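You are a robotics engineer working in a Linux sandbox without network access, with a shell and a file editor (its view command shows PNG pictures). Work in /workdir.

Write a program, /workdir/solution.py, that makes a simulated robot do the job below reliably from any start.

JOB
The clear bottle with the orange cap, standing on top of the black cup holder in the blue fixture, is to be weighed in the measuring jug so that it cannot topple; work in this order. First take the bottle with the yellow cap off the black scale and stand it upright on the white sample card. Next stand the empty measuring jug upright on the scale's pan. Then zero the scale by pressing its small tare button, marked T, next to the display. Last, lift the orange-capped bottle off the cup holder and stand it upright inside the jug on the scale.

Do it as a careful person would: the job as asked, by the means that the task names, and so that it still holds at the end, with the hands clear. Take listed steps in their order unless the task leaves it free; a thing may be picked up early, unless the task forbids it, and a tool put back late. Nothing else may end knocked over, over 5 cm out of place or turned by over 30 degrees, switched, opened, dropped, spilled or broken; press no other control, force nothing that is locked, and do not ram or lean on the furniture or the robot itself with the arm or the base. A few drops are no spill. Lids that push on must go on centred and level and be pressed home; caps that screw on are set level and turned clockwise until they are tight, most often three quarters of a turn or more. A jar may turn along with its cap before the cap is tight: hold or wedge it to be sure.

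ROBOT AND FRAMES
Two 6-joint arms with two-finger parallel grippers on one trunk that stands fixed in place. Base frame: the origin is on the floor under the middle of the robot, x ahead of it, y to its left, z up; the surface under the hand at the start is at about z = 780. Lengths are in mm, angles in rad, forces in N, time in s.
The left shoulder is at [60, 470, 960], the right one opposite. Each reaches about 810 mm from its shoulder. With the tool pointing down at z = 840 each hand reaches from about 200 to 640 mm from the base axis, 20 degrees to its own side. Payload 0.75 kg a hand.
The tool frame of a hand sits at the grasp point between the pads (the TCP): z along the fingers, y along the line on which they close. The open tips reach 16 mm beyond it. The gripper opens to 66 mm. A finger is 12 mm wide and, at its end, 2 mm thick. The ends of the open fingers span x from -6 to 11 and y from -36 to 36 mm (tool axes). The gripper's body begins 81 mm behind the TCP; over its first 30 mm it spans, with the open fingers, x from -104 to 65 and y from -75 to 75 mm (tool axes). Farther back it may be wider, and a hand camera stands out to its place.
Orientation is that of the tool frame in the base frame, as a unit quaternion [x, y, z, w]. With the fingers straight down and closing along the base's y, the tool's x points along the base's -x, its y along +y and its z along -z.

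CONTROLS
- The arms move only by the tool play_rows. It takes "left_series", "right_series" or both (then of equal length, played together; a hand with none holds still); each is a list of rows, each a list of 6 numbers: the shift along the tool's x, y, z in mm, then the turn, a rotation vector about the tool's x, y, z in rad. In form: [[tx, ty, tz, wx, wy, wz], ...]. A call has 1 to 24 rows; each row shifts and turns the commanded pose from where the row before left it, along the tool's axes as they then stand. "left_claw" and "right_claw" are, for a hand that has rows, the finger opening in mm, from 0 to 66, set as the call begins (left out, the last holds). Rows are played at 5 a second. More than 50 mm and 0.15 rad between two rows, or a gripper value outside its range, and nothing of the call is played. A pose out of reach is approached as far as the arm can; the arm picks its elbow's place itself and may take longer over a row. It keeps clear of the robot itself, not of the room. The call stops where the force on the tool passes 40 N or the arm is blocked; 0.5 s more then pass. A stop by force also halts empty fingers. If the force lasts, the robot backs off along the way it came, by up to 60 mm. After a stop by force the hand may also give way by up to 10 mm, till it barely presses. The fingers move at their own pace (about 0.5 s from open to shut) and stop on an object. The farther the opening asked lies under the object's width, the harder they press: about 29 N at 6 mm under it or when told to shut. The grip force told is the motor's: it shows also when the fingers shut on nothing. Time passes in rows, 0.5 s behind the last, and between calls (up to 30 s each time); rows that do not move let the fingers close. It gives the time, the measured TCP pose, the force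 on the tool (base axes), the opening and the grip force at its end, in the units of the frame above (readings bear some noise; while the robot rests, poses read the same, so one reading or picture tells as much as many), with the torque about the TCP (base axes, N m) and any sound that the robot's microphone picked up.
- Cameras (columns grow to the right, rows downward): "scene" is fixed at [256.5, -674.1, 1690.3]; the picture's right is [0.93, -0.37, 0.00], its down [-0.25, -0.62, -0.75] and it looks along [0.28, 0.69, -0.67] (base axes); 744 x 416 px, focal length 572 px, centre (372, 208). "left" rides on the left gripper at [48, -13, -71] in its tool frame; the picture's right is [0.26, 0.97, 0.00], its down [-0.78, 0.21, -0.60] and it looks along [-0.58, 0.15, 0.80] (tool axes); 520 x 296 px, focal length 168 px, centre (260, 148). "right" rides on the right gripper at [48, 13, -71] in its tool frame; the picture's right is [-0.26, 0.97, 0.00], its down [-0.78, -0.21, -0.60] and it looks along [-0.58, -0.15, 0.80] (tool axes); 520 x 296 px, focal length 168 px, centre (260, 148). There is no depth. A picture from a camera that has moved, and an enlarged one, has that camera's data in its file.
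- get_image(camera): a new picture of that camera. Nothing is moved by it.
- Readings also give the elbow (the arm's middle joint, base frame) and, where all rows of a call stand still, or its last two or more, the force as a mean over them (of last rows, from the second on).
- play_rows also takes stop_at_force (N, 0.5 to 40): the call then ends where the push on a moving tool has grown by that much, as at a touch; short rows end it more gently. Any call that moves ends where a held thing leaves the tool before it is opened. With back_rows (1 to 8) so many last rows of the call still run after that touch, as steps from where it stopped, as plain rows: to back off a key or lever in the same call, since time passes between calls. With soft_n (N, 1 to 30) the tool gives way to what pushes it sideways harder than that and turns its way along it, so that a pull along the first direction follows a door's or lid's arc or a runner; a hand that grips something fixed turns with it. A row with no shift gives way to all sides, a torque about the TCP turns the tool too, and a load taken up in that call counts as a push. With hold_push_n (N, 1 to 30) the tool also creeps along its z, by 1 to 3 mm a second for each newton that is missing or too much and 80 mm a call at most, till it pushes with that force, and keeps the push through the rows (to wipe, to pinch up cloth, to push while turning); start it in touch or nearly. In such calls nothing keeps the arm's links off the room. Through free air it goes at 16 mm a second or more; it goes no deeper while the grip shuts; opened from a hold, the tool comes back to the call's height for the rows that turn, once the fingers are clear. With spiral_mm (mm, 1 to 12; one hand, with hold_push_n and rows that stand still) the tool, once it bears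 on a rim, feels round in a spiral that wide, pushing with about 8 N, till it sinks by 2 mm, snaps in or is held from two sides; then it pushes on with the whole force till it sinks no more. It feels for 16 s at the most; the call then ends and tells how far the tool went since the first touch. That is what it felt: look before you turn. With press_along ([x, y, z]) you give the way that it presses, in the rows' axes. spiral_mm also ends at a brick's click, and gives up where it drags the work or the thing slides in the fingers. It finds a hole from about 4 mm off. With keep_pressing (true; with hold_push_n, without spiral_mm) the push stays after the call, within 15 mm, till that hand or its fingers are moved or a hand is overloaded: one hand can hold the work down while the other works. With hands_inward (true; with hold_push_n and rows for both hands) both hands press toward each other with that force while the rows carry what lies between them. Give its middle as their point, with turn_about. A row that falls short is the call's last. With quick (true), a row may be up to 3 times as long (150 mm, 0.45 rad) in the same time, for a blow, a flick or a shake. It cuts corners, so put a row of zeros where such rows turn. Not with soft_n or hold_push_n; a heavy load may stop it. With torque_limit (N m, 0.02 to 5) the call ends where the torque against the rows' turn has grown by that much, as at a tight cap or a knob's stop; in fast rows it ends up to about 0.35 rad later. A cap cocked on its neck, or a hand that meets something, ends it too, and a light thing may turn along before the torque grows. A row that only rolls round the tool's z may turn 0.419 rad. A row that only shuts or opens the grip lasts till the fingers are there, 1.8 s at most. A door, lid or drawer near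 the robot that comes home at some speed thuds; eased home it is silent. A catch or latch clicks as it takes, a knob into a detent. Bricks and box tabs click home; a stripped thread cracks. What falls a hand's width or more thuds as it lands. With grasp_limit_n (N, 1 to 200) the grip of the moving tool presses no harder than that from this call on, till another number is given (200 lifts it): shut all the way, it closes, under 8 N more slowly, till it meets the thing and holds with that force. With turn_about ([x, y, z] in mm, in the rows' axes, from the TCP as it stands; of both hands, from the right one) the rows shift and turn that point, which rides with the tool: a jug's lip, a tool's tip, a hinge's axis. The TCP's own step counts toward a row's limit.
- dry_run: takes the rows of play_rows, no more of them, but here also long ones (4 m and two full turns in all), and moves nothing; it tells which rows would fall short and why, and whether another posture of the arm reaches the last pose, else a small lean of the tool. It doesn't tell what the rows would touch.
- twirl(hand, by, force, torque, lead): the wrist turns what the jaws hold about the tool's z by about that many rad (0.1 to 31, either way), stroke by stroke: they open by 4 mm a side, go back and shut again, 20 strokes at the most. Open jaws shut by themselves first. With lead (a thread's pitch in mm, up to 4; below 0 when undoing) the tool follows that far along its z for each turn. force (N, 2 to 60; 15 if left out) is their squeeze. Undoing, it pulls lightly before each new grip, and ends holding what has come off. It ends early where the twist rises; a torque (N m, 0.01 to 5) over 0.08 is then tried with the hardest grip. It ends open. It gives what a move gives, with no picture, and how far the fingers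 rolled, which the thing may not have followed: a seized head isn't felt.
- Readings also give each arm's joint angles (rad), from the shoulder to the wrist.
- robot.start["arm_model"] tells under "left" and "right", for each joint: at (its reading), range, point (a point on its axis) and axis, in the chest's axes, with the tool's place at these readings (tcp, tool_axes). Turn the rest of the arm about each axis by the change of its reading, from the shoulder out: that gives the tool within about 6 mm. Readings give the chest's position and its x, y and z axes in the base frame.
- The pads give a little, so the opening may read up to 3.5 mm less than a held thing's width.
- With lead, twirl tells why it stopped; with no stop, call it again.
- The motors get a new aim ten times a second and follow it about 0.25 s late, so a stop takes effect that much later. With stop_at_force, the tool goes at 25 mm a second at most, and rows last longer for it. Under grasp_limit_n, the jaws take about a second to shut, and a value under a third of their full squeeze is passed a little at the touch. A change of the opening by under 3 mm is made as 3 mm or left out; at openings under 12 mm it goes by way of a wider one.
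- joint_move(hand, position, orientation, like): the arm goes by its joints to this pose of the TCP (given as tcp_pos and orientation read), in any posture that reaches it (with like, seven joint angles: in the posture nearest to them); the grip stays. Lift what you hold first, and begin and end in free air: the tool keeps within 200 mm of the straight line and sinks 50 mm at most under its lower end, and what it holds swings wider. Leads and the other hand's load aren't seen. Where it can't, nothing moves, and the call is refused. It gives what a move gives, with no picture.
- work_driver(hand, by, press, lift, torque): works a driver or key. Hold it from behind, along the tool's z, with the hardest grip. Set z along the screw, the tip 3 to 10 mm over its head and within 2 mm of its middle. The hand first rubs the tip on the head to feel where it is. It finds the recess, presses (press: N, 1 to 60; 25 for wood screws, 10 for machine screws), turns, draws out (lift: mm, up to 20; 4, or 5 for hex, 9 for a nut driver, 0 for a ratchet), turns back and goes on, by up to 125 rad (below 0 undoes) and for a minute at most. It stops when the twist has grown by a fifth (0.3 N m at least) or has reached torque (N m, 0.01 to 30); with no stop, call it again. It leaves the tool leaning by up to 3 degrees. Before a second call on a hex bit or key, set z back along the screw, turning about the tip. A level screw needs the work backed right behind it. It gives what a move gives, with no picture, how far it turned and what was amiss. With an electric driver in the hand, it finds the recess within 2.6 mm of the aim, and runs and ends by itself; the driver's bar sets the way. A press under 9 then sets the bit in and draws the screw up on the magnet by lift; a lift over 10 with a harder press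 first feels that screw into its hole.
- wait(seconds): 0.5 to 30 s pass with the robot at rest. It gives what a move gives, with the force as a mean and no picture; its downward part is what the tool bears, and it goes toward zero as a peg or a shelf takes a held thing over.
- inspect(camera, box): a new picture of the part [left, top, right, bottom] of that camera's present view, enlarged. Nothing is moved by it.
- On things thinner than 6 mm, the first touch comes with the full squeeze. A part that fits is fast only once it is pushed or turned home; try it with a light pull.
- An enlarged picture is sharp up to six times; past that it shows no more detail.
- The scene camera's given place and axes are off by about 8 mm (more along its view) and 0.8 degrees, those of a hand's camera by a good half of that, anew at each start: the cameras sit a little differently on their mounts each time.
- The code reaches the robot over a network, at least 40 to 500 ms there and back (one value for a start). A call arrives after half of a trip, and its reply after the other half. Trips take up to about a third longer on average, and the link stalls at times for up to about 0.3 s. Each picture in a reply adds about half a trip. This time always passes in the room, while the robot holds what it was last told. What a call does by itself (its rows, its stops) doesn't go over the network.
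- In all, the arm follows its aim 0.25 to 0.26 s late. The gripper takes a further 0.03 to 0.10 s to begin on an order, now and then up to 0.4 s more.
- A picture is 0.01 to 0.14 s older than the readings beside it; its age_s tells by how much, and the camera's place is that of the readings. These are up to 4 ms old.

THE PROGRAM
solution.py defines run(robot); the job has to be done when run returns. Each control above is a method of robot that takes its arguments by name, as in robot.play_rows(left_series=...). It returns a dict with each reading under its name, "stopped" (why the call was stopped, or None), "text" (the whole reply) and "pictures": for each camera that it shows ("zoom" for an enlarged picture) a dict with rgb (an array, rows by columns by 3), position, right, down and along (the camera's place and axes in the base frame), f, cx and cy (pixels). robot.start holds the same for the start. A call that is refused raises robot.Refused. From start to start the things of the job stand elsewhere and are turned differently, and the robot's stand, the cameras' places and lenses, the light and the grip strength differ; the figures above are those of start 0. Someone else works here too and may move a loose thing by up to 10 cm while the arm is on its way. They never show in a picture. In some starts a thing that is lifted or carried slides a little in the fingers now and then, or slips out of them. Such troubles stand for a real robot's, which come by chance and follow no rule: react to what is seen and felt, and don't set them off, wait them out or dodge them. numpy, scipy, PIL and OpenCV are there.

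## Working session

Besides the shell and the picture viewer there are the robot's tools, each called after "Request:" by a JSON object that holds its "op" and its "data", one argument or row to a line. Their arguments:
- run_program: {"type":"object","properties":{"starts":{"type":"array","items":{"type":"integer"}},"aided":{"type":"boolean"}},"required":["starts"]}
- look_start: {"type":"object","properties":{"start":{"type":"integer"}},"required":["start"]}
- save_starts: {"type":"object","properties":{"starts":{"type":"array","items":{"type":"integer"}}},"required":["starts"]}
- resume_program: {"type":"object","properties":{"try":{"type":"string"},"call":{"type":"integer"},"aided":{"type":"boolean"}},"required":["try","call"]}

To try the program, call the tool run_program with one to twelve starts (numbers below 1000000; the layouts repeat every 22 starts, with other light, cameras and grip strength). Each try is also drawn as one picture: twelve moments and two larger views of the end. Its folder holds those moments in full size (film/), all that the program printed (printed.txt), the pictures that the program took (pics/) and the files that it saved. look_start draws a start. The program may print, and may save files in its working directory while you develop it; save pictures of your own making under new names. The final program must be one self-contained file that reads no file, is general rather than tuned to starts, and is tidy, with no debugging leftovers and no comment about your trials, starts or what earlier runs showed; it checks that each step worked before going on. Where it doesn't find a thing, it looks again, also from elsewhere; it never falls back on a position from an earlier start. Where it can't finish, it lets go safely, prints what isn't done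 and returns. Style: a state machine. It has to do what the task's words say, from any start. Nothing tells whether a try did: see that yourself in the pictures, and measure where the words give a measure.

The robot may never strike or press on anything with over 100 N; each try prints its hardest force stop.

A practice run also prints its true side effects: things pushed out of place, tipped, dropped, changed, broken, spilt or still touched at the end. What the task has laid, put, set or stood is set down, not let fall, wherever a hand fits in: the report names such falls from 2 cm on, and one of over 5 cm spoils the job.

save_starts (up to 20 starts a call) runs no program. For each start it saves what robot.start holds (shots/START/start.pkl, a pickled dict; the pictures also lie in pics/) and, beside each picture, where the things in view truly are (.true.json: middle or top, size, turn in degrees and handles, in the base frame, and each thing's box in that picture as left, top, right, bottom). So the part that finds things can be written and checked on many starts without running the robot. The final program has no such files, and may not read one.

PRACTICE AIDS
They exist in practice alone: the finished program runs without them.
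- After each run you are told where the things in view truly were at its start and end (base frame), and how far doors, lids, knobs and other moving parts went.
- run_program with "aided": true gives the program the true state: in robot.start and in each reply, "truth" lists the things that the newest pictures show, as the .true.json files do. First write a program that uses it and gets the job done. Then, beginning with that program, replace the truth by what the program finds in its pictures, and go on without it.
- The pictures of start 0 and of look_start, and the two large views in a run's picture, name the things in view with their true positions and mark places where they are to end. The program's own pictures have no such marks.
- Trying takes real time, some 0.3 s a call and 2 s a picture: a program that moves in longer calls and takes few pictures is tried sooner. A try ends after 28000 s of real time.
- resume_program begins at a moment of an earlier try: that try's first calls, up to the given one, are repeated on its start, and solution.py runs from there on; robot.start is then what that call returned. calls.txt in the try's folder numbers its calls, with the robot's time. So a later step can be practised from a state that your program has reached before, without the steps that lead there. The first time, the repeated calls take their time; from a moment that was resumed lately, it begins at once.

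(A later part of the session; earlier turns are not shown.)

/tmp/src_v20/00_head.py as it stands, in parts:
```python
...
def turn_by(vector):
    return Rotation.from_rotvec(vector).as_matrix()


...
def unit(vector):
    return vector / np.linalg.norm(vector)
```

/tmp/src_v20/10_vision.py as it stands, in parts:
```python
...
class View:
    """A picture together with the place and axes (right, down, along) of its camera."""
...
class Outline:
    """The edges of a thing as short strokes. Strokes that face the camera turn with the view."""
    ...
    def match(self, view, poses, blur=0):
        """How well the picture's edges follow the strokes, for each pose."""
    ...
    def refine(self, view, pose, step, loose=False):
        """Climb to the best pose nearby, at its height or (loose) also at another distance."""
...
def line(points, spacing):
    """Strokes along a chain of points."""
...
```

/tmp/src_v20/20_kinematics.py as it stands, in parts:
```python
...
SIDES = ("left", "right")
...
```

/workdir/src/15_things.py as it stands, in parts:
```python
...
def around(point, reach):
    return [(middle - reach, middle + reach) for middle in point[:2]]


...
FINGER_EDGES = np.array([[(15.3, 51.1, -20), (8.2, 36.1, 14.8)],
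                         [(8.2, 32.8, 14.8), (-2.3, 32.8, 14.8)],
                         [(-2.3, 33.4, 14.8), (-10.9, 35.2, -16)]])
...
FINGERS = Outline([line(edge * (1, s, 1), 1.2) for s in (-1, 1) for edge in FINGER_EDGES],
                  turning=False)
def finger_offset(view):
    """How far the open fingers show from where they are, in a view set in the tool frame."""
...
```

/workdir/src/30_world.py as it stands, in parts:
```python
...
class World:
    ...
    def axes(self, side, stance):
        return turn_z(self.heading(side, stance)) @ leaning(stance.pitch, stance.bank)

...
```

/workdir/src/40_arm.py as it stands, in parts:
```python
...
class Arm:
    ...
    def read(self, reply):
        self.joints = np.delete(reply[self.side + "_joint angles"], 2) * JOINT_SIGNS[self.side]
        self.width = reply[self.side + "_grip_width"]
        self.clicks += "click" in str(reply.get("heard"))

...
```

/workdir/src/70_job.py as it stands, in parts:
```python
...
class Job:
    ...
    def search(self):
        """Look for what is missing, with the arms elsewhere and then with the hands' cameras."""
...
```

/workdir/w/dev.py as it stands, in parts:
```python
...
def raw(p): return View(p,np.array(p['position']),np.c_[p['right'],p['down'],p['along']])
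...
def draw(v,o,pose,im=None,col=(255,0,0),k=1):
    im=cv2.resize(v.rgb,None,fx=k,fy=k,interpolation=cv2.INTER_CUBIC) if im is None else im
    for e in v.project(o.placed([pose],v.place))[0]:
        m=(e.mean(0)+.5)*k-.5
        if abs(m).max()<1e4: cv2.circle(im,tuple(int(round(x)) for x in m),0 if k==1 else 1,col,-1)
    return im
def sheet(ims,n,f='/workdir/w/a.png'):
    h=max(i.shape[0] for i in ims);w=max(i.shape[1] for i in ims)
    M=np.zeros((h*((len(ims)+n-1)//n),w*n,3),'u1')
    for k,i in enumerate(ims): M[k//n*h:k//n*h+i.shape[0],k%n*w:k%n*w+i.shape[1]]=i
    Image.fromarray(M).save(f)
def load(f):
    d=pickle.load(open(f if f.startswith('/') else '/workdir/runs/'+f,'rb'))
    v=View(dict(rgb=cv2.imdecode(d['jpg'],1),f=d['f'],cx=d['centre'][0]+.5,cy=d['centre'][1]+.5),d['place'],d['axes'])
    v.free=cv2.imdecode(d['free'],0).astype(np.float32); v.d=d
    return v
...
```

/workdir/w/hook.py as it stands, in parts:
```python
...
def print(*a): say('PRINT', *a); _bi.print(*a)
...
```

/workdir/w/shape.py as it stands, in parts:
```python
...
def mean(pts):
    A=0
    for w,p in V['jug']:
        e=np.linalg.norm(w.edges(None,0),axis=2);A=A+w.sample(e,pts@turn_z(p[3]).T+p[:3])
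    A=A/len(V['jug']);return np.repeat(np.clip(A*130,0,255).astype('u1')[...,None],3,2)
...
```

```bash
cd /workdir && cat w/t5.py | head -60; ls w
```

```text
exec(open('/workdir/w/dev.py').read())
for i in range(22):
    s,T=shot(i);W=World();P=Planner(W);t=time.time()
    for n,k in dict(yellow=YELLOW,orange=ORANGE,card=CARD,jug=JUG,scale=SCALE).items(): W.put(k,T[n])
    P.fixture=T['orange'];out=[]
    for k,pt in ((YELLOW,np.r_[T['card'][:2],CARD_Z+YELLOW.height]),(JUG,np.r_[W.pan()[:2],PAN_Z+JUG.height]),(ORANGE,np.r_[W.pan()[:2],802+ORANGE.height])):
        if k is ORANGE:
            b=P.button_presses();st=b and P.on_button(*b[0])
            out.append('btn '+(f'{np.degrees(b[0]).round()} room{P.room("right",st,P.obstacles(),opening=0):.0f} way{P.room_along("right",[gate("right",st),st.shifted(70*UP)],P.obstacles()):.0f}' if b else 'NONE'))
        g=P.transfer(k,pt)
        if g is None: out.append('NONE');W.put(k,np.r_[pt,0]);continue
        c,e=P.set_downs(g,pt)[0];r=P.route(g,g.stance,e)
        out.append(f'{g.side[0]} p{np.degrees(g.stance.pitch):.0f}'+(f' t{np.degrees(g.stance.turn):.0f}>{np.degrees(e.turn):.0f}' if k is JUG else '')+f' c{c:.0f}'+(f' n{len(r)} z{P.carried(g,r[0])[2]-k.height:.0f} rm{P.room_along(g.side,r,P.obstacles(k),g):.0f}' if r else ''))
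        W.put(k,P.carried(g,e))
    print(i,' | '.join(out),round(time.time()-t,1))
a.png
b.png
bf.sh
build.sh
camerr.py
cams.pkl
col.py
col2.py
crops.pkl
dev.py
ed.py
exp_head.py
fault.py
fing.pkl
fing.py
fing2.py
fingfit.pkl
fiterr.py
fix.py
hook.py
lib0.py
m0.png
m1.png
m2.png
mont.py
plat.py
pnp.py
rect.py
rep.py
shape.py
shape2.py
summ.py
t1.py
t10.py
t11.py
t12.py
t13.pkl
t13.py
t13r.py
t14.py
t15.py
t16.py
t17.py
t18.pkl
t18.py
t18r.py
t2.py
t3.py
t3_0.pkl
t3_1.pkl
t3r.py
t3v.py
t4.py
t5.py
t6.py
t7.py
t8.py
t9.pkl
t9.py
zcrops.pkl
```

```bash
cd /workdir && cat > w/t17.py <<'E'
import re,glob,sys
import numpy as np
rows=[]
for d in sorted(glob.glob('runs/02[0-9]_start*')):
    try: L=open(d+'/log.txt').read().split('\n')
    except: continue
    for i,l in enumerate(L):
        if l.startswith('== tare'):
            g=[];clk=None
            for m in L[i+1:i+30]:
                if m.startswith('=='): break
                if 'click' in m: clk=len(g) if clk is None else clk
                r=re.match(r'   (glide|touch) r \[(.*?)\] p(\S+) t(\S+) miss \[(.*?)\]',m)
                if r:
                    g.append((r[1],np.array(eval(r[2])),r[3],r[4],np.array([float(x) for x in r[5].split()])))
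                    if r[1]=='touch': break
            if g and g[-1][0]=='touch':
                z0=g[0][1][2]-26
                rows.append((int(d.split('start')[1])%22,d[5:],g[0][2],g[0][3],round(g[-1][1][2]+g[-1][4][2]-z0,1),round(g[-1][4][2],1),'early' if clk is not None and clk<len(g)-1 else '' if clk is not None else 'noclick'))
rows.sort()
import itertools
for k,g in itertools.groupby(rows,lambda r:r[0]):
    g=list(g); print(k, set((r[2],r[3]) for r in g), [(r[4],r[6]) if r[6] else r[4] for r in g])
z=np.array([r[4] for r in rows]);print(len(z),z.mean(),z.std(),z.min(),z.max())
E
python3 w/t17.py | sed 's/np.float64//g' | cut -c1-220
```

```text
0 {('36', '0')} [(-43.1), (-0.7), (-0.8)]
1 {('36', '0')} [(-2.6), (-1.1), (-1.0)]
2 {('36', '30')} [(-2.2), (-1.6), (-2.6)]
3 {('36', '0')} [(0.9), (1.8)]
4 {('36', '30')} [(-2.8), (-0.4)]
5 {('36', '30')} [(2.1), (0.1)]
6 {('36', '0')} [(-1.8), (-1.3)]
7 {('36', '30')} [(-0.3)]
8 {('36', '0')} [(0.8), (-0.2)]
9 {('36', '0')} [(-1.9), ((2.1), 'noclick'), (-1.0)]
10 {('36', '30')} [(-2.5)]
11 {('36', '0'), ('36', '30')} [(-41.6), (1.6), (-0.4)]
12 {('36', '0'), ('0', '0'), ('36', '30')} [(-276.4), (-0.9), (-0.4), (0.0)]
13 {('36', '0'), ('36', '30')} [(-43.1), (2.1), ((6.0), 'noclick'), (6.2), (-1.3), ((5.4), 'early')]
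14 {('36', '0')} [(-42.5), (0.1), (-2.0)]
15 {('36', '0')} [(-41.8), (-2.5), (-0.4), (0.8)]
16 {('36', '0')} [(-41.4), (0.8), (0.6), (-1.0)]
17 {('0', '-30'), ('36', '30')} [(-276.6), (-0.4), (2.7), (-1.4)]
18 {('36', '30'), ('30', '-60')} [(-278.0), (-2.6), (-1.4)]
19 {('0', '15'), ('36', '30')} [(-278.0), (1.5), (-2.1)]
20 {('42', '-30'), ('24', '-60'), ('12', '30')} [(-280.1), (-2.9), (-1.0)]
21 {('36', '0')} [(-42.9), (-0.8), (-1.3)]
64 -26.523437500000004 74.33910003782394 -280.1 6.2
```

```bash
cd /workdir && grep -A3 "look right" runs/026_start189/log.txt | grep -v "^    at" | cut -c1-200 | head -40; grep -n "inhand O" runs/026_start189/log.txt | head; grep -h "err .* mount" runs/02[456]_*/log.txt | sed 's/.*mount//' | sort | uniq | awk '{print}' | tr -d '[]' | awk '{printf "%s %s %s %s | ", $1,$2,$3,$4} END {print ""}' | cut -c1-2500
```

```text
  look right c 29 seen SCJYO Sh+1.78/1.0 Ch+1.81/1.0 Jh+1.32/1.0 Yh+1.58/1.0
    new rS[-0.5, 0.4, -0.0] rC[0.1, 0.6, 0.5] rJ[-0.3, -0.4, -0.5] rY[0.8, -0.7, -0.6] rms [0.26, 0.3, 0.28]
    err [ 1.1 -1.8  3.3] [-0.3 -0.4 -0.3  1.   0.2  2.3 -0.   0.   0. ] mount [ 10.5  -2.1 -13.2] 1.87
--
  look right c 33 seen SCJYO Ch+1.88/1.0 Jh-1.17/0.0 Yh+1.59/1.0
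    new rC[-0.1, 1.2, 0.3] rY[0.6, 0.6, -0.7] rms [0.26, 0.56, 0.31]
    err [ 1.9 -4.2  2. ] [-0.4 -0.1  0.2  1.7 -0.7  2.7 -0.  -0.1  0. ] mount [ 10.5  -2.1 -13.2] 1.87
--
  look right c 37 seen SCJYO Sh+1.82/1.0 Ch+2.01/1.0 Jh+1.39/1.0 Yh+1.61/1.0
    new rS[-0.4, -0.7, -0.5] rC[-0.2, -0.6, 0.4] rJ[-0.6, -0.8, -0.2] rY[-0.2, -2.7, -0.6] rms [0.4, 0.87, 0.32]
    err [ 2.7 -2.9  3.6] [-0.4 -0.5  0.2  1.9 -0.2  2.9  0.1 -0.1  0. ] mount [ 10.5  -2.1 -13.2] 1.87
--
  look right c 121 seen SCJYO Sh-0.62/0.9 Ch-0.90/0.0 Jh+0.89/0.9 Yh+1.00/1.0
    new rJ[0.4, -0.1, -1.1] rY[-0.4, 0.6, -0.2] rms [0.37, 0.8, 0.36]
    err [ 2.8 -3.9  4.7] [-0.3 -0.4  0.4  1.7 -0.5  2.8  0.  -0.1  0. ] mount [ 10.5  -2.1 -13.2] 1.87
--
  look right c 130 seen SCJYO Sh+1.46/0.9 Ch-0.80/0.0 Jh-0.62/0.0 Yh-0.13/1.0
    new rS[-0.6, 0.2, -0.8] rms [0.41, 0.81, 0.33]
    err [ 1.6 -4.7  7.3] [-0.3 -0.3  0.6  1.4 -0.8  2.9  0.  -0.1  0. ] mount [ 10.5  -2.1 -13.2] 1.87
--
  look right c 154 seen SCJYO Sh+1.53/1.0 Ch-1.31/1.0 Jh+1.11/0.9 Yh+1.25/1.0
    new rS[0.1, -1.1, -0.2] rJ[0.2, -2.0, -0.4] rY[0.1, -0.8, -0.3] rms [0.43, 0.84, 0.34]
    err [ 2.  -4.2  8.1] [-0.2 -0.4  0.8  1.4 -1.   2.9  0.1 -0.2  0. ] mount [ 10.5  -2.1 -13.2] 1.87
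--
  look right c 163 seen SCJYO Oh-1.03/1.0
    new  rms [0.43, 0.84, 0.34]
    err [ 2.  -4.2  8.1] [-0.2 -0.4  0.8  1.4 -1.   2.9  0.1 -0.2  0. ] mount [ 10.5  -2.1 -13.2] 1.87
--
  look right c 227 seen SCJYO Os+2.14/1.0 Oz+1.52/1.0 Yh-0.14/1.0 Oh+0.79/1.0
    new sO[0.1, 0.3, 0.2] rO[0.7, 4.4, -0.8] rms [0.57, 1.09, 0.54]
    err [ 2.4 -2.5  2.4] [-0.4 -0.2  0.2  1.3 -0.3  2.7  0.1 -0.4  0. ] mount [ 10.5  -2.1 -13.2] 1.87
228:      inhand O [-3, -2, -88, 2, 37] tcp [746.0, -241.0, 1200.0] t 284.6 c 182 gf 21.3
246:      inhand O [-1, -1, -88, 2, 37] tcp [562.0, -134.0, 1258.0] t 301.6 c 194 gf 21.2
275:      inhand O [2, 0, -87, 2, 37] tcp [403.0, -18.0, 1016.0] t 321.2 c 210 gf 21.1
0.6 4. -6.1 2.37 | 0.6 -1. 1.1 2.14 | 0.7 -3.3 -0.4 2.22 | 0.9 0.1 -2.8 2.11 | 0.9 -4.2 -1.4 1.88 | 1.2 -2.3 -0.9 2.05 | 1.3 -4. 0.3 2.17 | 1.6 -2.3 5.4 2.11 | 1.6 -2.8 1. 2.33 | 1.9 -4. -1.1 2.28 | 1.9 -5.6 -4.3 1.97 | 10.5 -1.9 -13.7 1.8 | 10.5 -2.1 -13.2 1.87 | 2. -2.6 -4.2 2.13 | 2.3 0.4 -6.9 2.24 | 2.5 -0.6 0.5 2.45 | 2.9 -2.6 -3.7 2.23 | 2.9 -3.8 -1.5 2.24 | 3. 1.1 -4.5 1.75 | 3.2 0.6 -3.4 2.5 | 3.2 1.9 -3.5 1.99 | 3.6 -0.7 -7. 1.69 | 3.7 -1.4 -1.5 2.4 | 3.7 -4.5 12.6 2.25 | 3.8 -1.8 -5.3 1.9 | 3.9 1.1 -4.7 1.69 | 4.3 -1.2 -1.5 2.47 | 4.6 -1. -4.2 1.98 | 5. -3.7 -0.9 1.8 | 5.4 4.3 -7.6 2.34 | 5.4 -2.8 1. 1.97 | 6. -0.1 -5.3 1.64 | 6.2 -2.7 3.6 2.21 | 7.5 -2.1 -2. 2.5 | 7.6 -2.2 -2.7 2.52 | 8.7 -5.6 -1.8 2.37 | 9.4 2.8 -1.7 2.29 | 9.5 -5.2 -5.4 2.07 | -0.1 -0.1 5.4 1.74 | -0.4 -2.8 0.5 1.81 | -0.6 1.6 -3.2 2.06 | -0.7 0.9 0.3 1.98 | -1. 3.5 2.6 2.52 | -1.4 -3.2 -1.7 2.24 | -1.8 5.6 -0.3 2.28 | -2.1 -0.8 -1.5 1.7 | -2.1 -1.5 0.2 2.27 | -2.7 3. 5.2 1.99 | -3.3 0.5 6.6 2.01 | -3.9 -0.8 9. 2.24 | -4. 2.9 11.1 2.58 | -4.2 -1.5 9.8 2.25 | -4.7 4.5 0.4 1.86 | -4.9 2.4 0.7 2.4 | -5. -3.1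 1.9 2.36 | -5.2 0.4 -1.1 1.87 | -5.8 0.8 -2.9 2.0 | -6.9 0.3 5.1 1.94 | -7. -4.4 -0.9 2.36 | -8. -0.8 3.1 2.06 | -9.5 7.6 3.3 2.33 | 0. 0.9 3.4 2.28 | 1.1 6. 0.3 2.37 | 10.1 -2.5 2.4 2.15 | 2.5 1.5 4.9 2.2 | 3.7 2.9 0.7 2.05 | 6.8 0.8 0.3 2.08 | 7.1 1. 0.3 2.06 | 
```

```bash
cd /workdir && cat > w/t19.py <<'E'
exec(open('/workdir/w/dev.py').read())
import os
print([f for f in sorted(os.listdir('runs/026_start189/pics')) if 'right' in f][:6])
f=[f for f in sorted(os.listdir('runs/026_start189/pics')) if 'right' in f and f.endswith('.json') and 'true' not in f]
print(open('runs/026_start189/pics/'+f[0]).read()[:600])
E
python3 w/t19.py; cat w/fing2.py | head -40
```

```text
['000_right.json', '000_right.png', '030_right.json', '030_right.png', '034_right.json', '034_right.png']
{"position": [253.7, -457.2, 1229.4], "right": [0.2543, 0.9671, -0.002], "down": [0.7796, -0.2037, 0.5923], "along": [0.5724, -0.1522, -0.8057], "f": 168.1, "cx": 260.0, "cy": 148.0, "age_s": 0.031}
exec(open('/workdir/w/dev.py').read())
from scipy.optimize import minimize
V=[]
for rgb,f,c,pl,ax,h in pickle.load(open('w/fing.pkl','rb')):
    v=View(dict(rgb=rgb,f=f,cx=c[0]+.5,cy=c[1]+.5),pl,ax);v.h=h
    v.edges(0);V.append(v)
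def edges(a): return np.array([[(a[0],a[1],-20),(a[2],a[3],a[8])],[(a[2],a[6],a[8]),(a[4],a[6],a[8])],[(a[4],a[9],a[8]),(a[5],a[7],-16)]])
def model(a):
    o=[]
    for s in(-1,1):
        for k,e in enumerate(edges(a)):
            e=e*[1,s,1];n=(24,14,24)[k]
            at=(np.arange(n)[:,None]+[.4,.6])/n*.9+.05
            o.append(e[0]+at[...,None]*(e[1]-e[0]))
    return Outline(o)
a=np.array([13,53,6,36.5,-6,-13,34,35,16,34.])
P=np.zeros((len(V),4))
for it in range(5):
    O=model(a);S=[]
    for k,v in enumerate(V):
        if it in(0,2):
            s=-unit(v.place-[0,0,16])
            c=np.vstack([O.search(v,[(d*s[0]-10,d*s[0]+10),(d*s[1]-10,d*s[1]+10)],d*s[2],[0],1.2,1) for d in range(-24,25,6)])
            c=c[np.argsort(-O.match(v,c,2))[:3]]
            P[k],s=max((O.refine(v,x,.8,loose=True,turning=False) for x in c),key=lambda r:r[1])
        else: P[k],s=O.refine(v,P[k],.6,loose=True,turning=False)
        S.append(s);v._edges={0:v._edges[0]}
    S=np.array(S);ok=S>np.percentile(S,15)
    m=P.mean(0)*[1,0,1,0];print('mean L',P[0::2].mean(0),'R',P[1::2].mean(0));P-=m;a[[0,2,4,5]]+=m[0];a[8]+=m[2]
    def f(b,bl):
        O=model(np.r_[b[:8],a[8],b[8]]);return -np.mean([O.match(v,P[k:k+1],bl)[0] for k,v in enumerate(V) if ok[k]])+.002*((b[4]+6)**2+(b[2]-6)**2)
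    b=np.r_[a[:8],a[9]]
    for step in (1,.5,.25,.1):
        for _ in range(2):
            for j in range(9):
                c=[b+np.eye(9)[j]*step*d for d in(0,-1,1)];b=min(c,key=lambda b:f(b,0))
    a=np.r_[b[:8],a[8],b[8]]
    s=np.array([unit([0,0,16]-v.place) for v in V]);al=(P[:,:3]*s).sum(1);cr=np.linalg.norm(P[:,:3]-al[:,None]*s,axis=1)
    print(it,np.round(a,2).tolist(),np.round(np.percentile(S,[0,5,25,50,90]),2).tolist(),'along',al.std(),al.min(),al.max(),'cross',cr.mean(),cr.max())
print(np.round(edges(a),1).tolist())
```

```bash
cd /workdir && cat > w/t19.py <<'E'
exec(open('/workdir/w/dev.py').read())
d='runs/026_start189/pics/'
ims=[]
for n in ('000_right','030_right','034_right','038_right'):
    try: p=json.load(open(d+n+'.json'))
    except Exception as e: print(e); continue
    p['rgb']=np.array(Image.open(d+n+'.png').convert('RGB'))
    ax=np.array([[0.26*-1,0.97,0],[-.78,-.21,-.6],[-.58,-.15,.8]]).T
    u,_,vt=np.linalg.svd(ax);ax=u@vt
    v=View(p,np.array([48.,13,-71]),ax)
    sh,sc=finger_offset(v);print(n,sh,sc)
    sight=unit(-v.place)
    for dd in range(-24,25,4):
        q=FINGERS.search(v,around(dd*sight,11),dd*sight[2],[0.],1.2,1)[0]
        q,s=FINGERS.refine(v,q,.8);print('   ',dd,q[:3],round(s,2)) if n=='030_right' else 0
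    im=draw(v,FINGERS,np.r_[sh,0],k=2);im=draw(v,FINGERS,np.zeros(4),im,(0,255,0),2)
    ims.append(im[200:,150:900])
sheet(ims[:2],1)
E
python3 w/t19.py
```

```text
000_right [ 5.3  1.3 -0.9] 1.8651944322696563
030_right [ 5.3  1.3 -0.8] 1.9114817203343453
    -24 [ 11.3   1.7 -19.7] 1.54
    -20 [ 10.   -1.2 -16.4] 1.04
    -16 [  9.5  -0.8 -13.1] 1.54
    -12 [ 8.4 -0.3 -9.8] 1.57
    -8 [ 7.3  0.2 -6.6] 1.69
    -4 [ 6.2  0.8 -3.3] 1.57
    0 [5.3 1.2 0. ] 1.86
    4 [ 4.2 -0.2  3.3] 1.64
    8 [ 3.3 -1.2  6.6] 1.53
    12 [ 2.4 -2.1  9.8] 1.24
    16 [-0.4  4.4 13.1] 1.09
    20 [-1.6  5.  16.4] 1.06
    24 [-2.8  5.6 19.7] 1.01
034_right [ 5.3  1.5 -1.5] 1.7662133141600933
[Errno 2] No such file or directory: 'runs/026_start189/pics/038_right.json'
```

View /workdir/w/a.png

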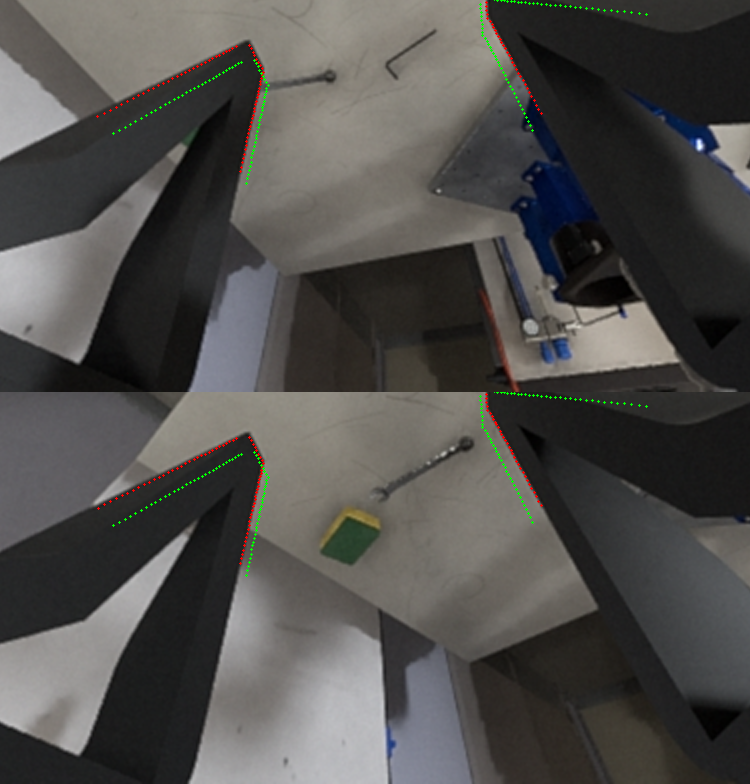

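```bash
cd /workdir && cat > w/t19.py <<'E'
exec(open('/workdir/w/dev.py').read())
d='runs/026_start189/pics/'
E_,S_,H_,G=pickle.load(open('runs/026_start189/world.pkl','rb'))
cams=[g[0] for g in G if g[0][0]=='right']
pl,ax=cams[0][2]+[10.5,-2.1,-13.2],cams[0][3]
print(pl,np.round(ax,3).tolist())
import os
names=[f[:-4] for f in sorted(os.listdir(d)) if f.endswith('right.png')]
print(names)
for n in names:
    p=json.load(open(d+n+'.json'))
    p['rgb']=np.array(Image.open(d+n+'.png').convert('RGB'))
    v=View(p,pl,ax)
    sh,sc=finger_offset(v);print(n,sh,round(sc,2))
    sight=unit(-v.place)
    if n in('000_right','030_right'):
      for dd in range(-24,25,4):
        q=FINGERS.search(v,around(dd*sight,11),dd*sight[2],[0.],1.2,1)[0]
        q,s=FINGERS.refine(v,q,.8);print('   ',dd,q[:3],round(s,2))
E
python3 w/t19.py; sed -n 20,32p runs/026_start189/calls.txt | cut -c1-200
```

```text
[ 47.4  12.2 -70.5] [[-0.257, -0.774, -0.578], [0.966, -0.205, -0.154], [0.001, -0.598, 0.801]]
['000_right', '030_right', '034_right', '039_right', '044_right', '142_right', '152_right', '178_right', '179_right', '187_right', '202_right', '254_right']
000_right [ 4.7  0.4 -0.2] 2.01
    -24 [ 10.8   0.9 -19.7] 1.44
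    -20 [ 10.7  -2.8 -16.4] 1.11
    -16 [  8.6  -1.7 -13.1] 1.18
    -12 [ 8.  -1.2 -9.9] 1.35
    -8 [ 6.8 -0.8 -6.6] 1.63
    -4 [ 5.8 -0.2 -3.3] 1.62
    0 [4.6 0.4 0. ] 2.0
    4 [ 3.7 -0.9  3.3] 1.68
    8 [ 2.8 -1.9  6.6] 1.51
    12 [ 2.  -2.9  9.9] 1.2
    16 [ 1.2 -4.  13.1] 0.93
    20 [-1.3 -6.7 16.4] 1.02
    24 [-2.5 -8.  19.7] 1.02
030_right [ 4.7  0.4 -0.2] 2.05
    -24 [ 10.8   0.9 -19.7] 1.58
    -20 [  9.4  -2.1 -16.4] 1.04
    -16 [  8.6  -1.6 -13.1] 1.38
    -12 [ 7.9 -1.2 -9.9] 1.38
    -8 [ 6.8 -0.7 -6.6] 1.64
    -4 [ 5.7 -0.2 -3.3] 1.67
    0 [4.6 0.4 0. ] 2.04
    4 [ 3.7 -0.9  3.3] 1.66
    8 [ 2.8 -1.9  6.6] 1.5
    12 [ 2.  -2.9  9.9] 1.18
    16 [ 1.3 -4.  13.1] 0.91
    20 [-2.   4.  16.4] 1.07
    24 [-2.6 -8.2 19.7] 0.97
034_right [ 4.7  0.5 -0.6] 1.83
039_right [4.3 0.6 0.3] 1.74
044_right [ 4.7  0.5 -0.3] 1.94
142_right [ 4.7  0.5 -0.7] 1.98
152_right [ 4.7  0.5 -0.7] 1.98
178_right [ 4.7  0.4 -0.4] 1.88
179_right [ 4.7  0.4 -0.3] 1.87
187_right [4.7 0.5 1.7] 1.62
202_right [4.7 0.5 1.4] 1.63
254_right [4.4 0.6 0.4] 1.54
20 32.4 s play_rows
21 32.6 s get_image
22 33.2 s get_image
23 36.7 s joint_move
24 38.6 s joint_move
25 38.9 s get_image
26 41.9 s joint_move
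27 43.4 s play_rows
28 43.7 s get_image
29 44.3 s get_image
30 48.3 s joint_move
31 49.6 s play_rows
32 49.9 s get_image
```

```bash
cd /workdir && cat runs/026_start189/pics/030_right.json; echo; head -12 runs/026_start189/log.txt | cut -c1-200; grep -n "jump" runs/026_start189/log.txt | head -12; head -8 runs/026_start189/calls.txt; cat runs/026_start189/pics/000_right.json; echo; python3 - <<'E'
exec(open('/workdir/w/dev.py').read())
v=load('026_start189/v025_right.pkl');print(v.place,v.axes.round(3).tolist())
E
ls runs/00[1-6]*/ | head -50; grep -rl "get_image" runs/00[1-7]*/printed.txt runs/00[1-7]*/*.txt 2>/dev/null | head
```

```text
{"position": [237.7, -538.4, 1191.7], "right": [0.644, 0.7649, 0.007], "down": [0.6046, -0.5147, 0.6079], "along": [0.4687, -0.3872, -0.794], "f": 168.1, "cx": 260.0, "cy": 148.0, "age_s": 0.05}
== survey - t=0 call=0 cpu=1 
      truth Y [398.0, -17.0, 893.0, -90.0, 0.0, 798.0] 
      truth C [703.0, 304.0, 782.0, -103.0, 0.0, 0.0] 
      truth J [441.0, 320.0, 852.0, -110.0, 0.0, 780.0] 
      truth S [398.0, -17.0, 798.0, -90.0, 0.0, 0.0] 
      truth O [745.0, -248.0, 1111.0, -180.0, 0.0, 1016.0] 
   jump l [214.0, 654.0, 1120.0] p0 t0 miss [-0.1 -0.6  1.2]
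   jump r [278.0, -571.0, 1120.0] p0 t0 miss [0.4 1.1 1.2]
    put S [285.7 -29.5 798.4   0.4]
    put C [698.9 301.4 782.   81.6]
    put J [439.3 329.5 925.2 249.9]
    put Y [392.5 -30.2 981.5   0. ]
7:   jump l [214.0, 654.0, 1120.0] p0 t0 miss [-0.1 -0.6  1.2]
8:   jump r [278.0, -571.0, 1120.0] p0 t0 miss [0.4 1.1 1.2]
18:   jump l [273.0, 216.0, 1180.0] p15 t0 miss [ 0.4 -0.2  1.9]
24:   jump l [360.0, 218.0, 1130.0] p50 t0 miss [-0.2  0.5  2.1]
30:   jump l [240.0, 158.0, 1130.0] p0 t0 miss [ 0.3 -0.9  1.4]
36:   jump l [214.0, 654.0, 1120.0] p0 t0 miss [ 0.5 -0.8  1.5]
37:   jump r [226.0, -183.0, 1180.0] p15 t0 miss [0.6 0.3 2.2]
43:   jump r [286.0, -79.0, 1130.0] p50 t0 miss [-1.2  0.7 -0.1]
49:   jump r [240.0, -158.0, 1130.0] p0 t0 miss [-0.1  0.3  1.2]
56:   jump r [278.0, -571.0, 1120.0] p0 t0 miss [-0.1 -0.8  1.5]
57:   jump l [307.0, 118.0, 1120.0] p60 t0 miss [-0.2  0.1  0.2]
115:   jump l [397.0, 383.0, 1120.0] p30 t-90 miss [ 1.3 -0.3  1.3]
1 1.9 s joint_move
2 3.3 s joint_move
3 3.7 s get_image
4 7.7 s inspect
5 11.1 s inspect
6 12.2 s inspect
7 13.2 s inspect
8 14.5 s inspect
{"position": [253.7, -457.2, 1229.4], "right": [0.2543, 0.9671, -0.002], "down": [0.7796, -0.2037, 0.5923], "along": [0.5724, -0.1522, -0.8057], "f": 168.1, "cx": 260.0, "cy": 148.0, "age_s": 0.031}
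[ 248.3 -541.  1178.6] [[0.644, 0.605, 0.469], [0.765, -0.515, -0.387], [0.007, 0.608, -0.794]]
runs/003_start23/:
calls.txt
film
film.png
pics
printed.txt
solution.py

runs/004_start23/:
calls.txt
film
film.png
pics
printed.txt
solution.py

runs/004_start3/:
calls.txt
film
film.png
pics
printed.txt
solution.py

runs/005_start12/:
calls.txt
film
film.png
log.pkl
pics
printed.txt
solution.py

runs/005_start19/:
calls.txt
film
film.png
log.pkl
pics
printed.txt
solution.py

runs/005_start23/:
calls.txt
film
film.png
log.pkl
pics
printed.txt
solution.py
runs/003_start23/calls.txt
runs/004_start23/calls.txt
runs/004_start3/calls.txt
runs/005_start12/calls.txt
runs/005_start19/calls.txt
runs/005_start23/calls.txt
runs/005_start3/calls.txt
runs/005_start6/calls.txt
runs/005_start9/calls.txt
runs/006_start23/calls.txt
```

```bash
cd /workdir && cat > w/t19.py <<'E'
exec(open('/workdir/w/dev.py').read())
d='runs/026_start189/pics/'
E_,S_,H_,G=pickle.load(open('runs/026_start189/world.pkl','rb'))
cams=[g[0] for g in G if g[0][0]=='right']
for c in cams[::4]: print(c[2]+[10.5,-2.1,-13.2],np.round(c[3],4).tolist())
pl,ax=cams[0][2]+[10.5,-2.1,-13.2],cams[0][3]
w=load('026_start189/v025_right.pkl')
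print(np.abs(w.rgb.astype(int)-np.array(Image.open(d+'030_right.png').convert('RGB'))).mean())
rng=np.random.default_rng(0)
for k in range(12):
    dp=rng.normal(size=3)*[1,1,1.]*(k>0)
    v=View(dict(rgb=w.rgb,f=w.f,cx=260,cy=148),pl+dp,ax)
    sh,sc=finger_offset(v);print(dp,sh-dp,round(sc,2))
E
python3 w/t19.py
```

```text
[ 47.4  12.2 -70.5] [[-0.2566, -0.7744, -0.5783], [0.9665, -0.2052, -0.154], [0.0006, -0.5984, 0.8011]]
[ 47.9  12.4 -70.2] [[-0.2567, -0.7749, -0.5776], [0.9665, -0.2061, -0.1531], [-0.0005, -0.5975, 0.8019]]
[ 47.4  12.1 -70.9] [[-0.2562, -0.775, -0.5777], [0.9666, -0.2046, -0.1544], [0.0015, -0.5981, 0.8015]]
[ 48.   11.9 -69.8] [[-0.2579, -0.7748, -0.5772], [0.9661, -0.2064, -0.1547], [0.0008, -0.5976, 0.8018]]
[ 48.1  12.5 -70.7] [[-0.2565, -0.7745, -0.5783], [0.9665, -0.2067, -0.1518], [-0.002, -0.5978, 0.8016]]
0.0
[ 0. -0.  0.] [ 4.7  0.4 -0.2] 2.05
[ 0.1 -0.5  0.4] [ 4.7  0.4 -0.2] 2.05
[ 1.3  0.9 -0.7] [ 4.7  0.4 -0.2] 2.05
[-1.3 -0.6  0. ] [ 4.7  0.4 -0.2] 2.05
[-2.3 -0.2 -1.2] [ 4.7  0.4 -0.2] 2.05
[-0.7 -0.5 -0.3] [ 4.7  0.4 -0.2] 2.05
[ 0.4  1.  -0.1] [ 4.7  0.4 -0.2] 2.05
[ 1.4 -0.7  0.4] [ 4.7  0.4 -0.2] 2.05
[ 0.9  0.1 -0.7] [ 4.7  0.4 -0.2] 2.05
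[-0.9 -0.5  0.2] [ 4.7  0.4 -0.2] 2.05
[-1.  -0.2 -0.2] [ 4.7  0.4 -0.1] 2.05
[0.5 0.2 0.4] [ 4.7  0.4 -0.2] 2.05
```

```bash
cd /workdir && cat >> w/t19.py <<'E'
print()
for k in range(14):
    dr=rng.normal(size=3)*0.012
    R=turn_by(dr)
    v=View(dict(rgb=w.rgb,f=w.f,cx=260,cy=148),R@pl,R@ax)
    sh,sc=finger_offset(v);print(dr*1000,sh,round(sc,2))
E
python3 w/t19.py | tail -14; grep -n "mount" runs/025_start189/log.txt | sed 's/.*mount//' | uniq; grep -n "jump r" runs/025_start189/log.txt | head -2; cat runs/025_start189/pics/030_right.json
```

```text
[-7.8 -1.6  9.4] [  8.8  -2.  -12.4] 1.93
[ 17.9 -15.1  18.2] [  9.2  -1.8 -12.6] 1.63
[16.2  9.4  3.2] [ 4.7  0.3 -0.2] 2.14
[-3.8 17.5 23.5] [ 5.4 -0.   1.6] 1.61
[21.6 15.8  4.3] [ 4.7  0.2 -0.3] 2.1
[-14.5  -0.1   7.9] [  8.8  -2.1 -12.5] 1.93
[-15.5   4.7   5.2] [  8.6  -2.  -12.4] 1.92
[  8.4 -14.2  -7.9] [4.8 0.5 0.3] 2.08
[ -5.2 -14.   20.9] [ 4.6  0.1 -2.6] 1.64
[-6.   3.9 -3.1] [ 4.7  0.5 -0.2] 2.07
[19.  15.8  7.6] [ 4.7  0.2 -0.5] 1.98
[-26.4   0.6   8.2] [  8.8  -2.2 -13. ] 1.71
[12.  -7.4 21.9] [  9.1  -2.  -13.2] 1.74
[-15.8  -7.9  11.2] [  8.9  -2.2 -12.8] 1.79
 [ 4.3 -1.2 -1.5] 2.47
 [ 10.5  -1.9 -13.7] 1.8
 [ 4.3 -1.2 -1.5] 2.47
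 [ 10.5  -1.9 -13.7] 1.8
8:   jump r [278.0, -571.0, 1120.0] p0 t0 miss [0.  0.9 1.1]
37:   jump r [226.0, -183.0, 1180.0] p15 t0 miss [0.6 0.4 1.5]
{"position": [237.4, -538.3, 1191.9], "right": [0.6467, 0.7627, 0.0068], "down": [0.6012, -0.5152, 0.6109], "along": [0.4693, -0.391, -0.7917], "f": 168.1, "cx": 260.0, "cy": 148.0, "age_s": 0.018}
```

```bash
cd /workdir && cat > w/t20.py <<'E'
exec(open('/workdir/w/dev.py').read())
from multiprocessing import Pool
FT=Outline([line(edge * (1, s, 1), 1.2) for s in (-1, 1) for edge in FINGER_EDGES])
def cands(view,O,yaws):
    sight = unit(-view.place)
    poses = np.vstack([O.search(view, around(d * sight, 11), d * sight[2], yaws, 1.2, 1) for d in range(-24, 25, 6)])
    fits=sorted((O.refine(view, pose, 0.8, loose=True) for pose in poses),key=lambda f:-f[1])
    b=fits[0];o=next((f for f in fits if np.linalg.norm(f[0][:3]-b[0][:3])>6),(np.zeros(4),0))
    return b,o
def job(i):
    s=pickle.load(open(f'/workdir/shots/{i}/start.pkl','rb'));out=[]
    for h in SIDES:
        p=s['pictures'][h];v=raw(p)
        R=Rotation.from_quat(s[h+'_orientation']).as_matrix()
        v.place,v.axes=(v.place-s[h+'_tcp_pos'])@R,R.T@v.axes
        out.append((i,h,v.place,finger_offset(v),cands(v,FINGERS,[0.]),cands(v,FT,[0.])))
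    return out
if __name__=='__main__':
    R=sum(Pool(2).map(job,range(80)),[])
    pickle.dump(R,open('w/t20.pkl','wb'))
E
time python3 w/t20.py && python3 - <<'E'
import pickle,numpy as np
np.set_printoptions(precision=1,suppress=True)
R=pickle.load(open('/workdir/w/t20.pkl','rb'))
print(np.std([r[2] for r in R[::2]],0),np.mean([r[2] for r in R[::2]],0))
for k,n in((4,'fixed'),(5,'turn')):
    m=np.array([r[k][0][1]-r[k][1][1] for r in R]);s=np.array([r[k][0][1] for r in R])
    print(n,'score',np.percentile(s,[0,5,25,50]).round(2).tolist(),'margin',np.percentile(m,[0,5,25,50]).round(2).tolist(),'yaw sd',np.std([r[k][0][0][3] for r in R]))
for r in R:
    a,b,c=r[3][0],r[4][0][0][:3],r[5][0][0][:3]
    if max(np.linalg.norm(a-b),np.linalg.norm(a-c))>2.5 or r[5][0][1]-r[5][1][1]<0.1: print(r[0],r[1],a,round(r[3][1],2),'|',b,round(r[4][0][1],2),'|',c,round(r[5][0][0][3]*1000),round(r[5][0][1],2),'2nd',r[5][1][0][:3],round(r[5][1][1],2))
E
```

```text
[1.  1.1 0.3] [ 48.2 -12.6 -71. ]
fixed score [1.66, 1.85, 2.03, 2.2] margin [0.05, 0.24, 0.45, 0.65] yaw sd 0.0
turn score [1.87, 1.98, 2.14, 2.29] margin [0.16, 0.23, 0.31, 0.37] yaw sd 0.0062108137351138265
53 right [ 4.9  4.8 -4.9] 1.94 | [ 4.8  4.8 -4.8] 1.94 | [2.5 1.7 2.8] -11 2.36 2nd [ 4.8  5.  -4.7] 2.11
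77 left [ 3.2 -2.9 -5.5] 1.94 | [ 3.1 -2.9 -5.4] 1.94 | [0.8 0.2 2. ] 14 2.38 2nd [ 3.1 -3.1 -5.5] 2.04
real	1m28.817s
user	2m32.837s
sys	0m1.992s
```

```bash
cd /workdir && ls runs/007_start0 runs/005_start12 runs/001* runs/002* | head -60; python3 - <<'E'
import pickle,glob
for f in glob.glob('/workdir/runs/00[1-7]*/*.pkl')[:12]:
    try: d=pickle.load(open(f,'rb'))
    except Exception as e: print(f,e); continue
    print(f,type(d),(list(d)[:30] if isinstance(d,dict) else [type(x) for x in d[:3]]))
E
grep -h -i "get_image\|keys" runs/00[1-4]*/solution.py | head; head -c 1500 runs/001*/printed.txt
```

```text
runs/005_start12:
calls.txt
film
film.png
log.pkl
pics
printed.txt
solution.py

runs/007_start0:
calls.txt
film
film.png
hand.pkl
log.txt
pics
printed.txt
solution.py
start.pkl
zooms.pkl
/workdir/runs/006_start23/log.pkl <class 'list'> [<class 'dict'>, <class 'dict'>, <class 'dict'>]
/workdir/runs/005_start9/log.pkl <class 'list'> [<class 'dict'>, <class 'dict'>, <class 'dict'>]
/workdir/runs/007_start8/zooms.pkl <class 'list'> [<class 'dict'>, <class 'dict'>, <class 'dict'>]
/workdir/runs/007_start8/start.pkl <class 'dict'> ['stopped', 'text', 'time', 'left_tcp_pos', 'left_orientation', 'left_force', 'left_torque', 'left_grip_width', 'left_grasp_force', 'left_joint angles', 'left_elbow', 'right_tcp_pos', 'right_orientation', 'right_force', 'right_torque', 'right_grip_width', 'right_grasp_force', 'right_joint angles', 'right_elbow', 'chest position', 'chest axes', 'truth', 'pictures', 'arm_model']
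/workdir/runs/007_start8/hand.pkl <class 'list'> [<class 'tuple'>, <class 'tuple'>, <class 'tuple'>]
/workdir/runs/005_start6/log.pkl <class 'list'> [<class 'dict'>, <class 'dict'>, <class 'dict'>]
/workdir/runs/005_start19/log.pkl <class 'list'> [<class 'dict'>, <class 'dict'>, <class 'dict'>]
/workdir/runs/007_start13/zooms.pkl <class 'list'> [<class 'dict'>, <class 'dict'>, <class 'dict'>]
/workdir/runs/007_start13/start.pkl <class 'dict'> ['stopped', 'text', 'time', 'left_tcp_pos', 'left_orientation', 'left_force', 'left_torque', 'left_grip_width', 'left_grasp_force', 'left_joint angles', 'left_elbow', 'right_tcp_pos', 'right_orientation', 'right_force', 'right_torque', 'right_grip_width', 'right_grasp_force', 'right_joint angles', 'right_elbow', 'chest position', 'chest axes', 'truth', 'pictures', 'arm_model']
/workdir/runs/007_start13/hand.pkl <class 'list'> [<class 'tuple'>, <class 'tuple'>, <class 'tuple'>]
/workdir/runs/006_start3/log.pkl <class 'list'> [<class 'dict'>, <class 'dict'>, <class 'dict'>]
/workdir/runs/007_start0/zooms.pkl <class 'list'> [<class 'dict'>, <class 'dict'>, <class 'dict'>]
    print(s.keys())
        print(box,o['text'],{k:(v.shape if k=='rgb' else v) for k,v in z.items()},o.keys())
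    print(o['text']); print(o.keys(), o['pictures'].keys())
    o=robot.get_image(camera='left'); print(o['text'],o.keys())
    robot.get_image(camera=h)
    A.go(Y-R[:,2]*60,R);robot.get_image(camera=h)
    robot.get_image(camera=h);zoom(robot,Y,100)
        o=robot.get_image(camera='scene')
    rep();robot.get_image(camera=h);zoom(robot,Y,100)
    robot.get_image(camera=h)ls: cannot access 'runs/001*': No such file or directory
ls: cannot access 'runs/002*': No such file or directory
head: cannot open 'runs/001*/printed.txt' for reading: No such file or directory
```

```bash
cd /workdir && grep -h "dict_keys" runs/00[3-4]*/printed.txt | cut -c1-700 | sort | uniq | head -8
```

```text
[np.float64(139.88220742183543), np.float64(79.875372612348), np.float64(246.58729471810827), np.float64(186.58045990862084)] 3.89 times; it has an f, cx and cy of its own {'position': array([1054.9,  935.7, 1777.2]), 'right': array([-0.8396,  0.5432,  0.    ]), 'down': array([ 0.3175,  0.4908, -0.8114]), 'along': array([-0.4407, -0.6812, -0.5845]), 'f': 2221.8, 'cx': 1069.9, 'cy': 501.5, 'age_s': 0.11, 'rgb': (416, 744, 3)} dict_keys(['stopped', 'text', '3.89 times; it has an f, cx and cy of its own', 'truth', 'pictures'])
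[np.float64(307.25580909244235), np.float64(147.26718531799253), np.float64(437.0099579347747), np.float64(277.02133416032484)] 3.20 times; it has an f, cx and cy of its own {'position': array([1054.9,  935.7, 1777.2]), 'right': array([-0.8396,  0.5432,  0.    ]), 'down': array([ 0.3175,  0.4908, -0.8114]), 'along': array([-0.4407, -0.6812, -0.5845]), 'f': 1828.7, 'cx': 372.0, 'cy': 195.2, 'age_s': 0.097, 'rgb': (416, 744, 3)} dict_keys(['stopped', 'text', '3.20 times; it has an f, cx and cy of its own', 'truth', 'pictures'])
[np.float64(372.70121842533507), np.float64(224.63054104062925), np.float64(482.9423543469132), np.float64(334.8716769622074)] 3.78 times; it has an f, cx and cy of its own {'position': array([1054.9,  935.7, 1777.2]), 'right': array([-0.8396,  0.5432,  0.    ]), 'down': array([ 0.3175,  0.4908, -0.8114]), 'along': array([-0.4407, -0.6812, -0.5845]), 'f': 2161.2, 'cx': 164.0, 'cy': -60.5, 'age_s': 0.073, 'rgb': (416, 744, 3)} dict_keys(['stopped', 'text', '3.78 times; it has an f, cx and cy of its own', 'truth', 'pictures'])
[np.float64(496.67905337641275), np.float64(89.2141198756376), np.float64(698.0797265984048), np.float64(290.6147930976296)] 2.07 times; it has an f, cx and cy of its own {'position': array([1054.9,  935.7, 1777.2]), 'right': array([-0.8396,  0.5432,  0.    ]), 'down': array([ 0.3175,  0.4908, -0.8114]), 'along': array([-0.4407, -0.6812, -0.5845]), 'f': 1182.8, 'cx': -25.9, 'cy': 246.3, 'age_s': 0.127, 'rgb': (416, 744, 3)} dict_keys(['stopped', 'text', '2.07 times; it has an f, cx and cy of its own', 'truth', 'pictures'])
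dict_keys(['stopped', 'text', 'time', 'left_tcp_pos', 'left_orientation', 'left_force', 'left_mean force', 'left_torque', 'left_grip_width', 'left_grasp_force', 'left_joint angles', 'left_elbow', 'right_tcp_pos', 'right_orientation', 'right_force', 'right_mean force', 'right_torque', 'right_grip_width', 'right_grasp_force', 'right_joint angles', 'right_elbow', "left joints allow a turn about the tool's z of", 'chest position', 'chest axes', 'truth', 'pictures']) dict_keys([])
dict_keys(['stopped', 'text', 'time', 'left_tcp_pos', 'left_orientation', 'left_force', 'left_torque', 'left_grip_width', 'left_grasp_force', 'left_joint angles', 'left_elbow', 'right_tcp_pos', 'right_orientation', 'right_force', 'right_torque', 'right_grip_width', 'right_grasp_force', 'right_joint angles', 'right_elbow', 'chest position', 'chest axes', 'truth', 'pictures', 'arm_model'])
taken dict_keys(['stopped', 'text', 'taken', 'truth', 'pictures'])
```

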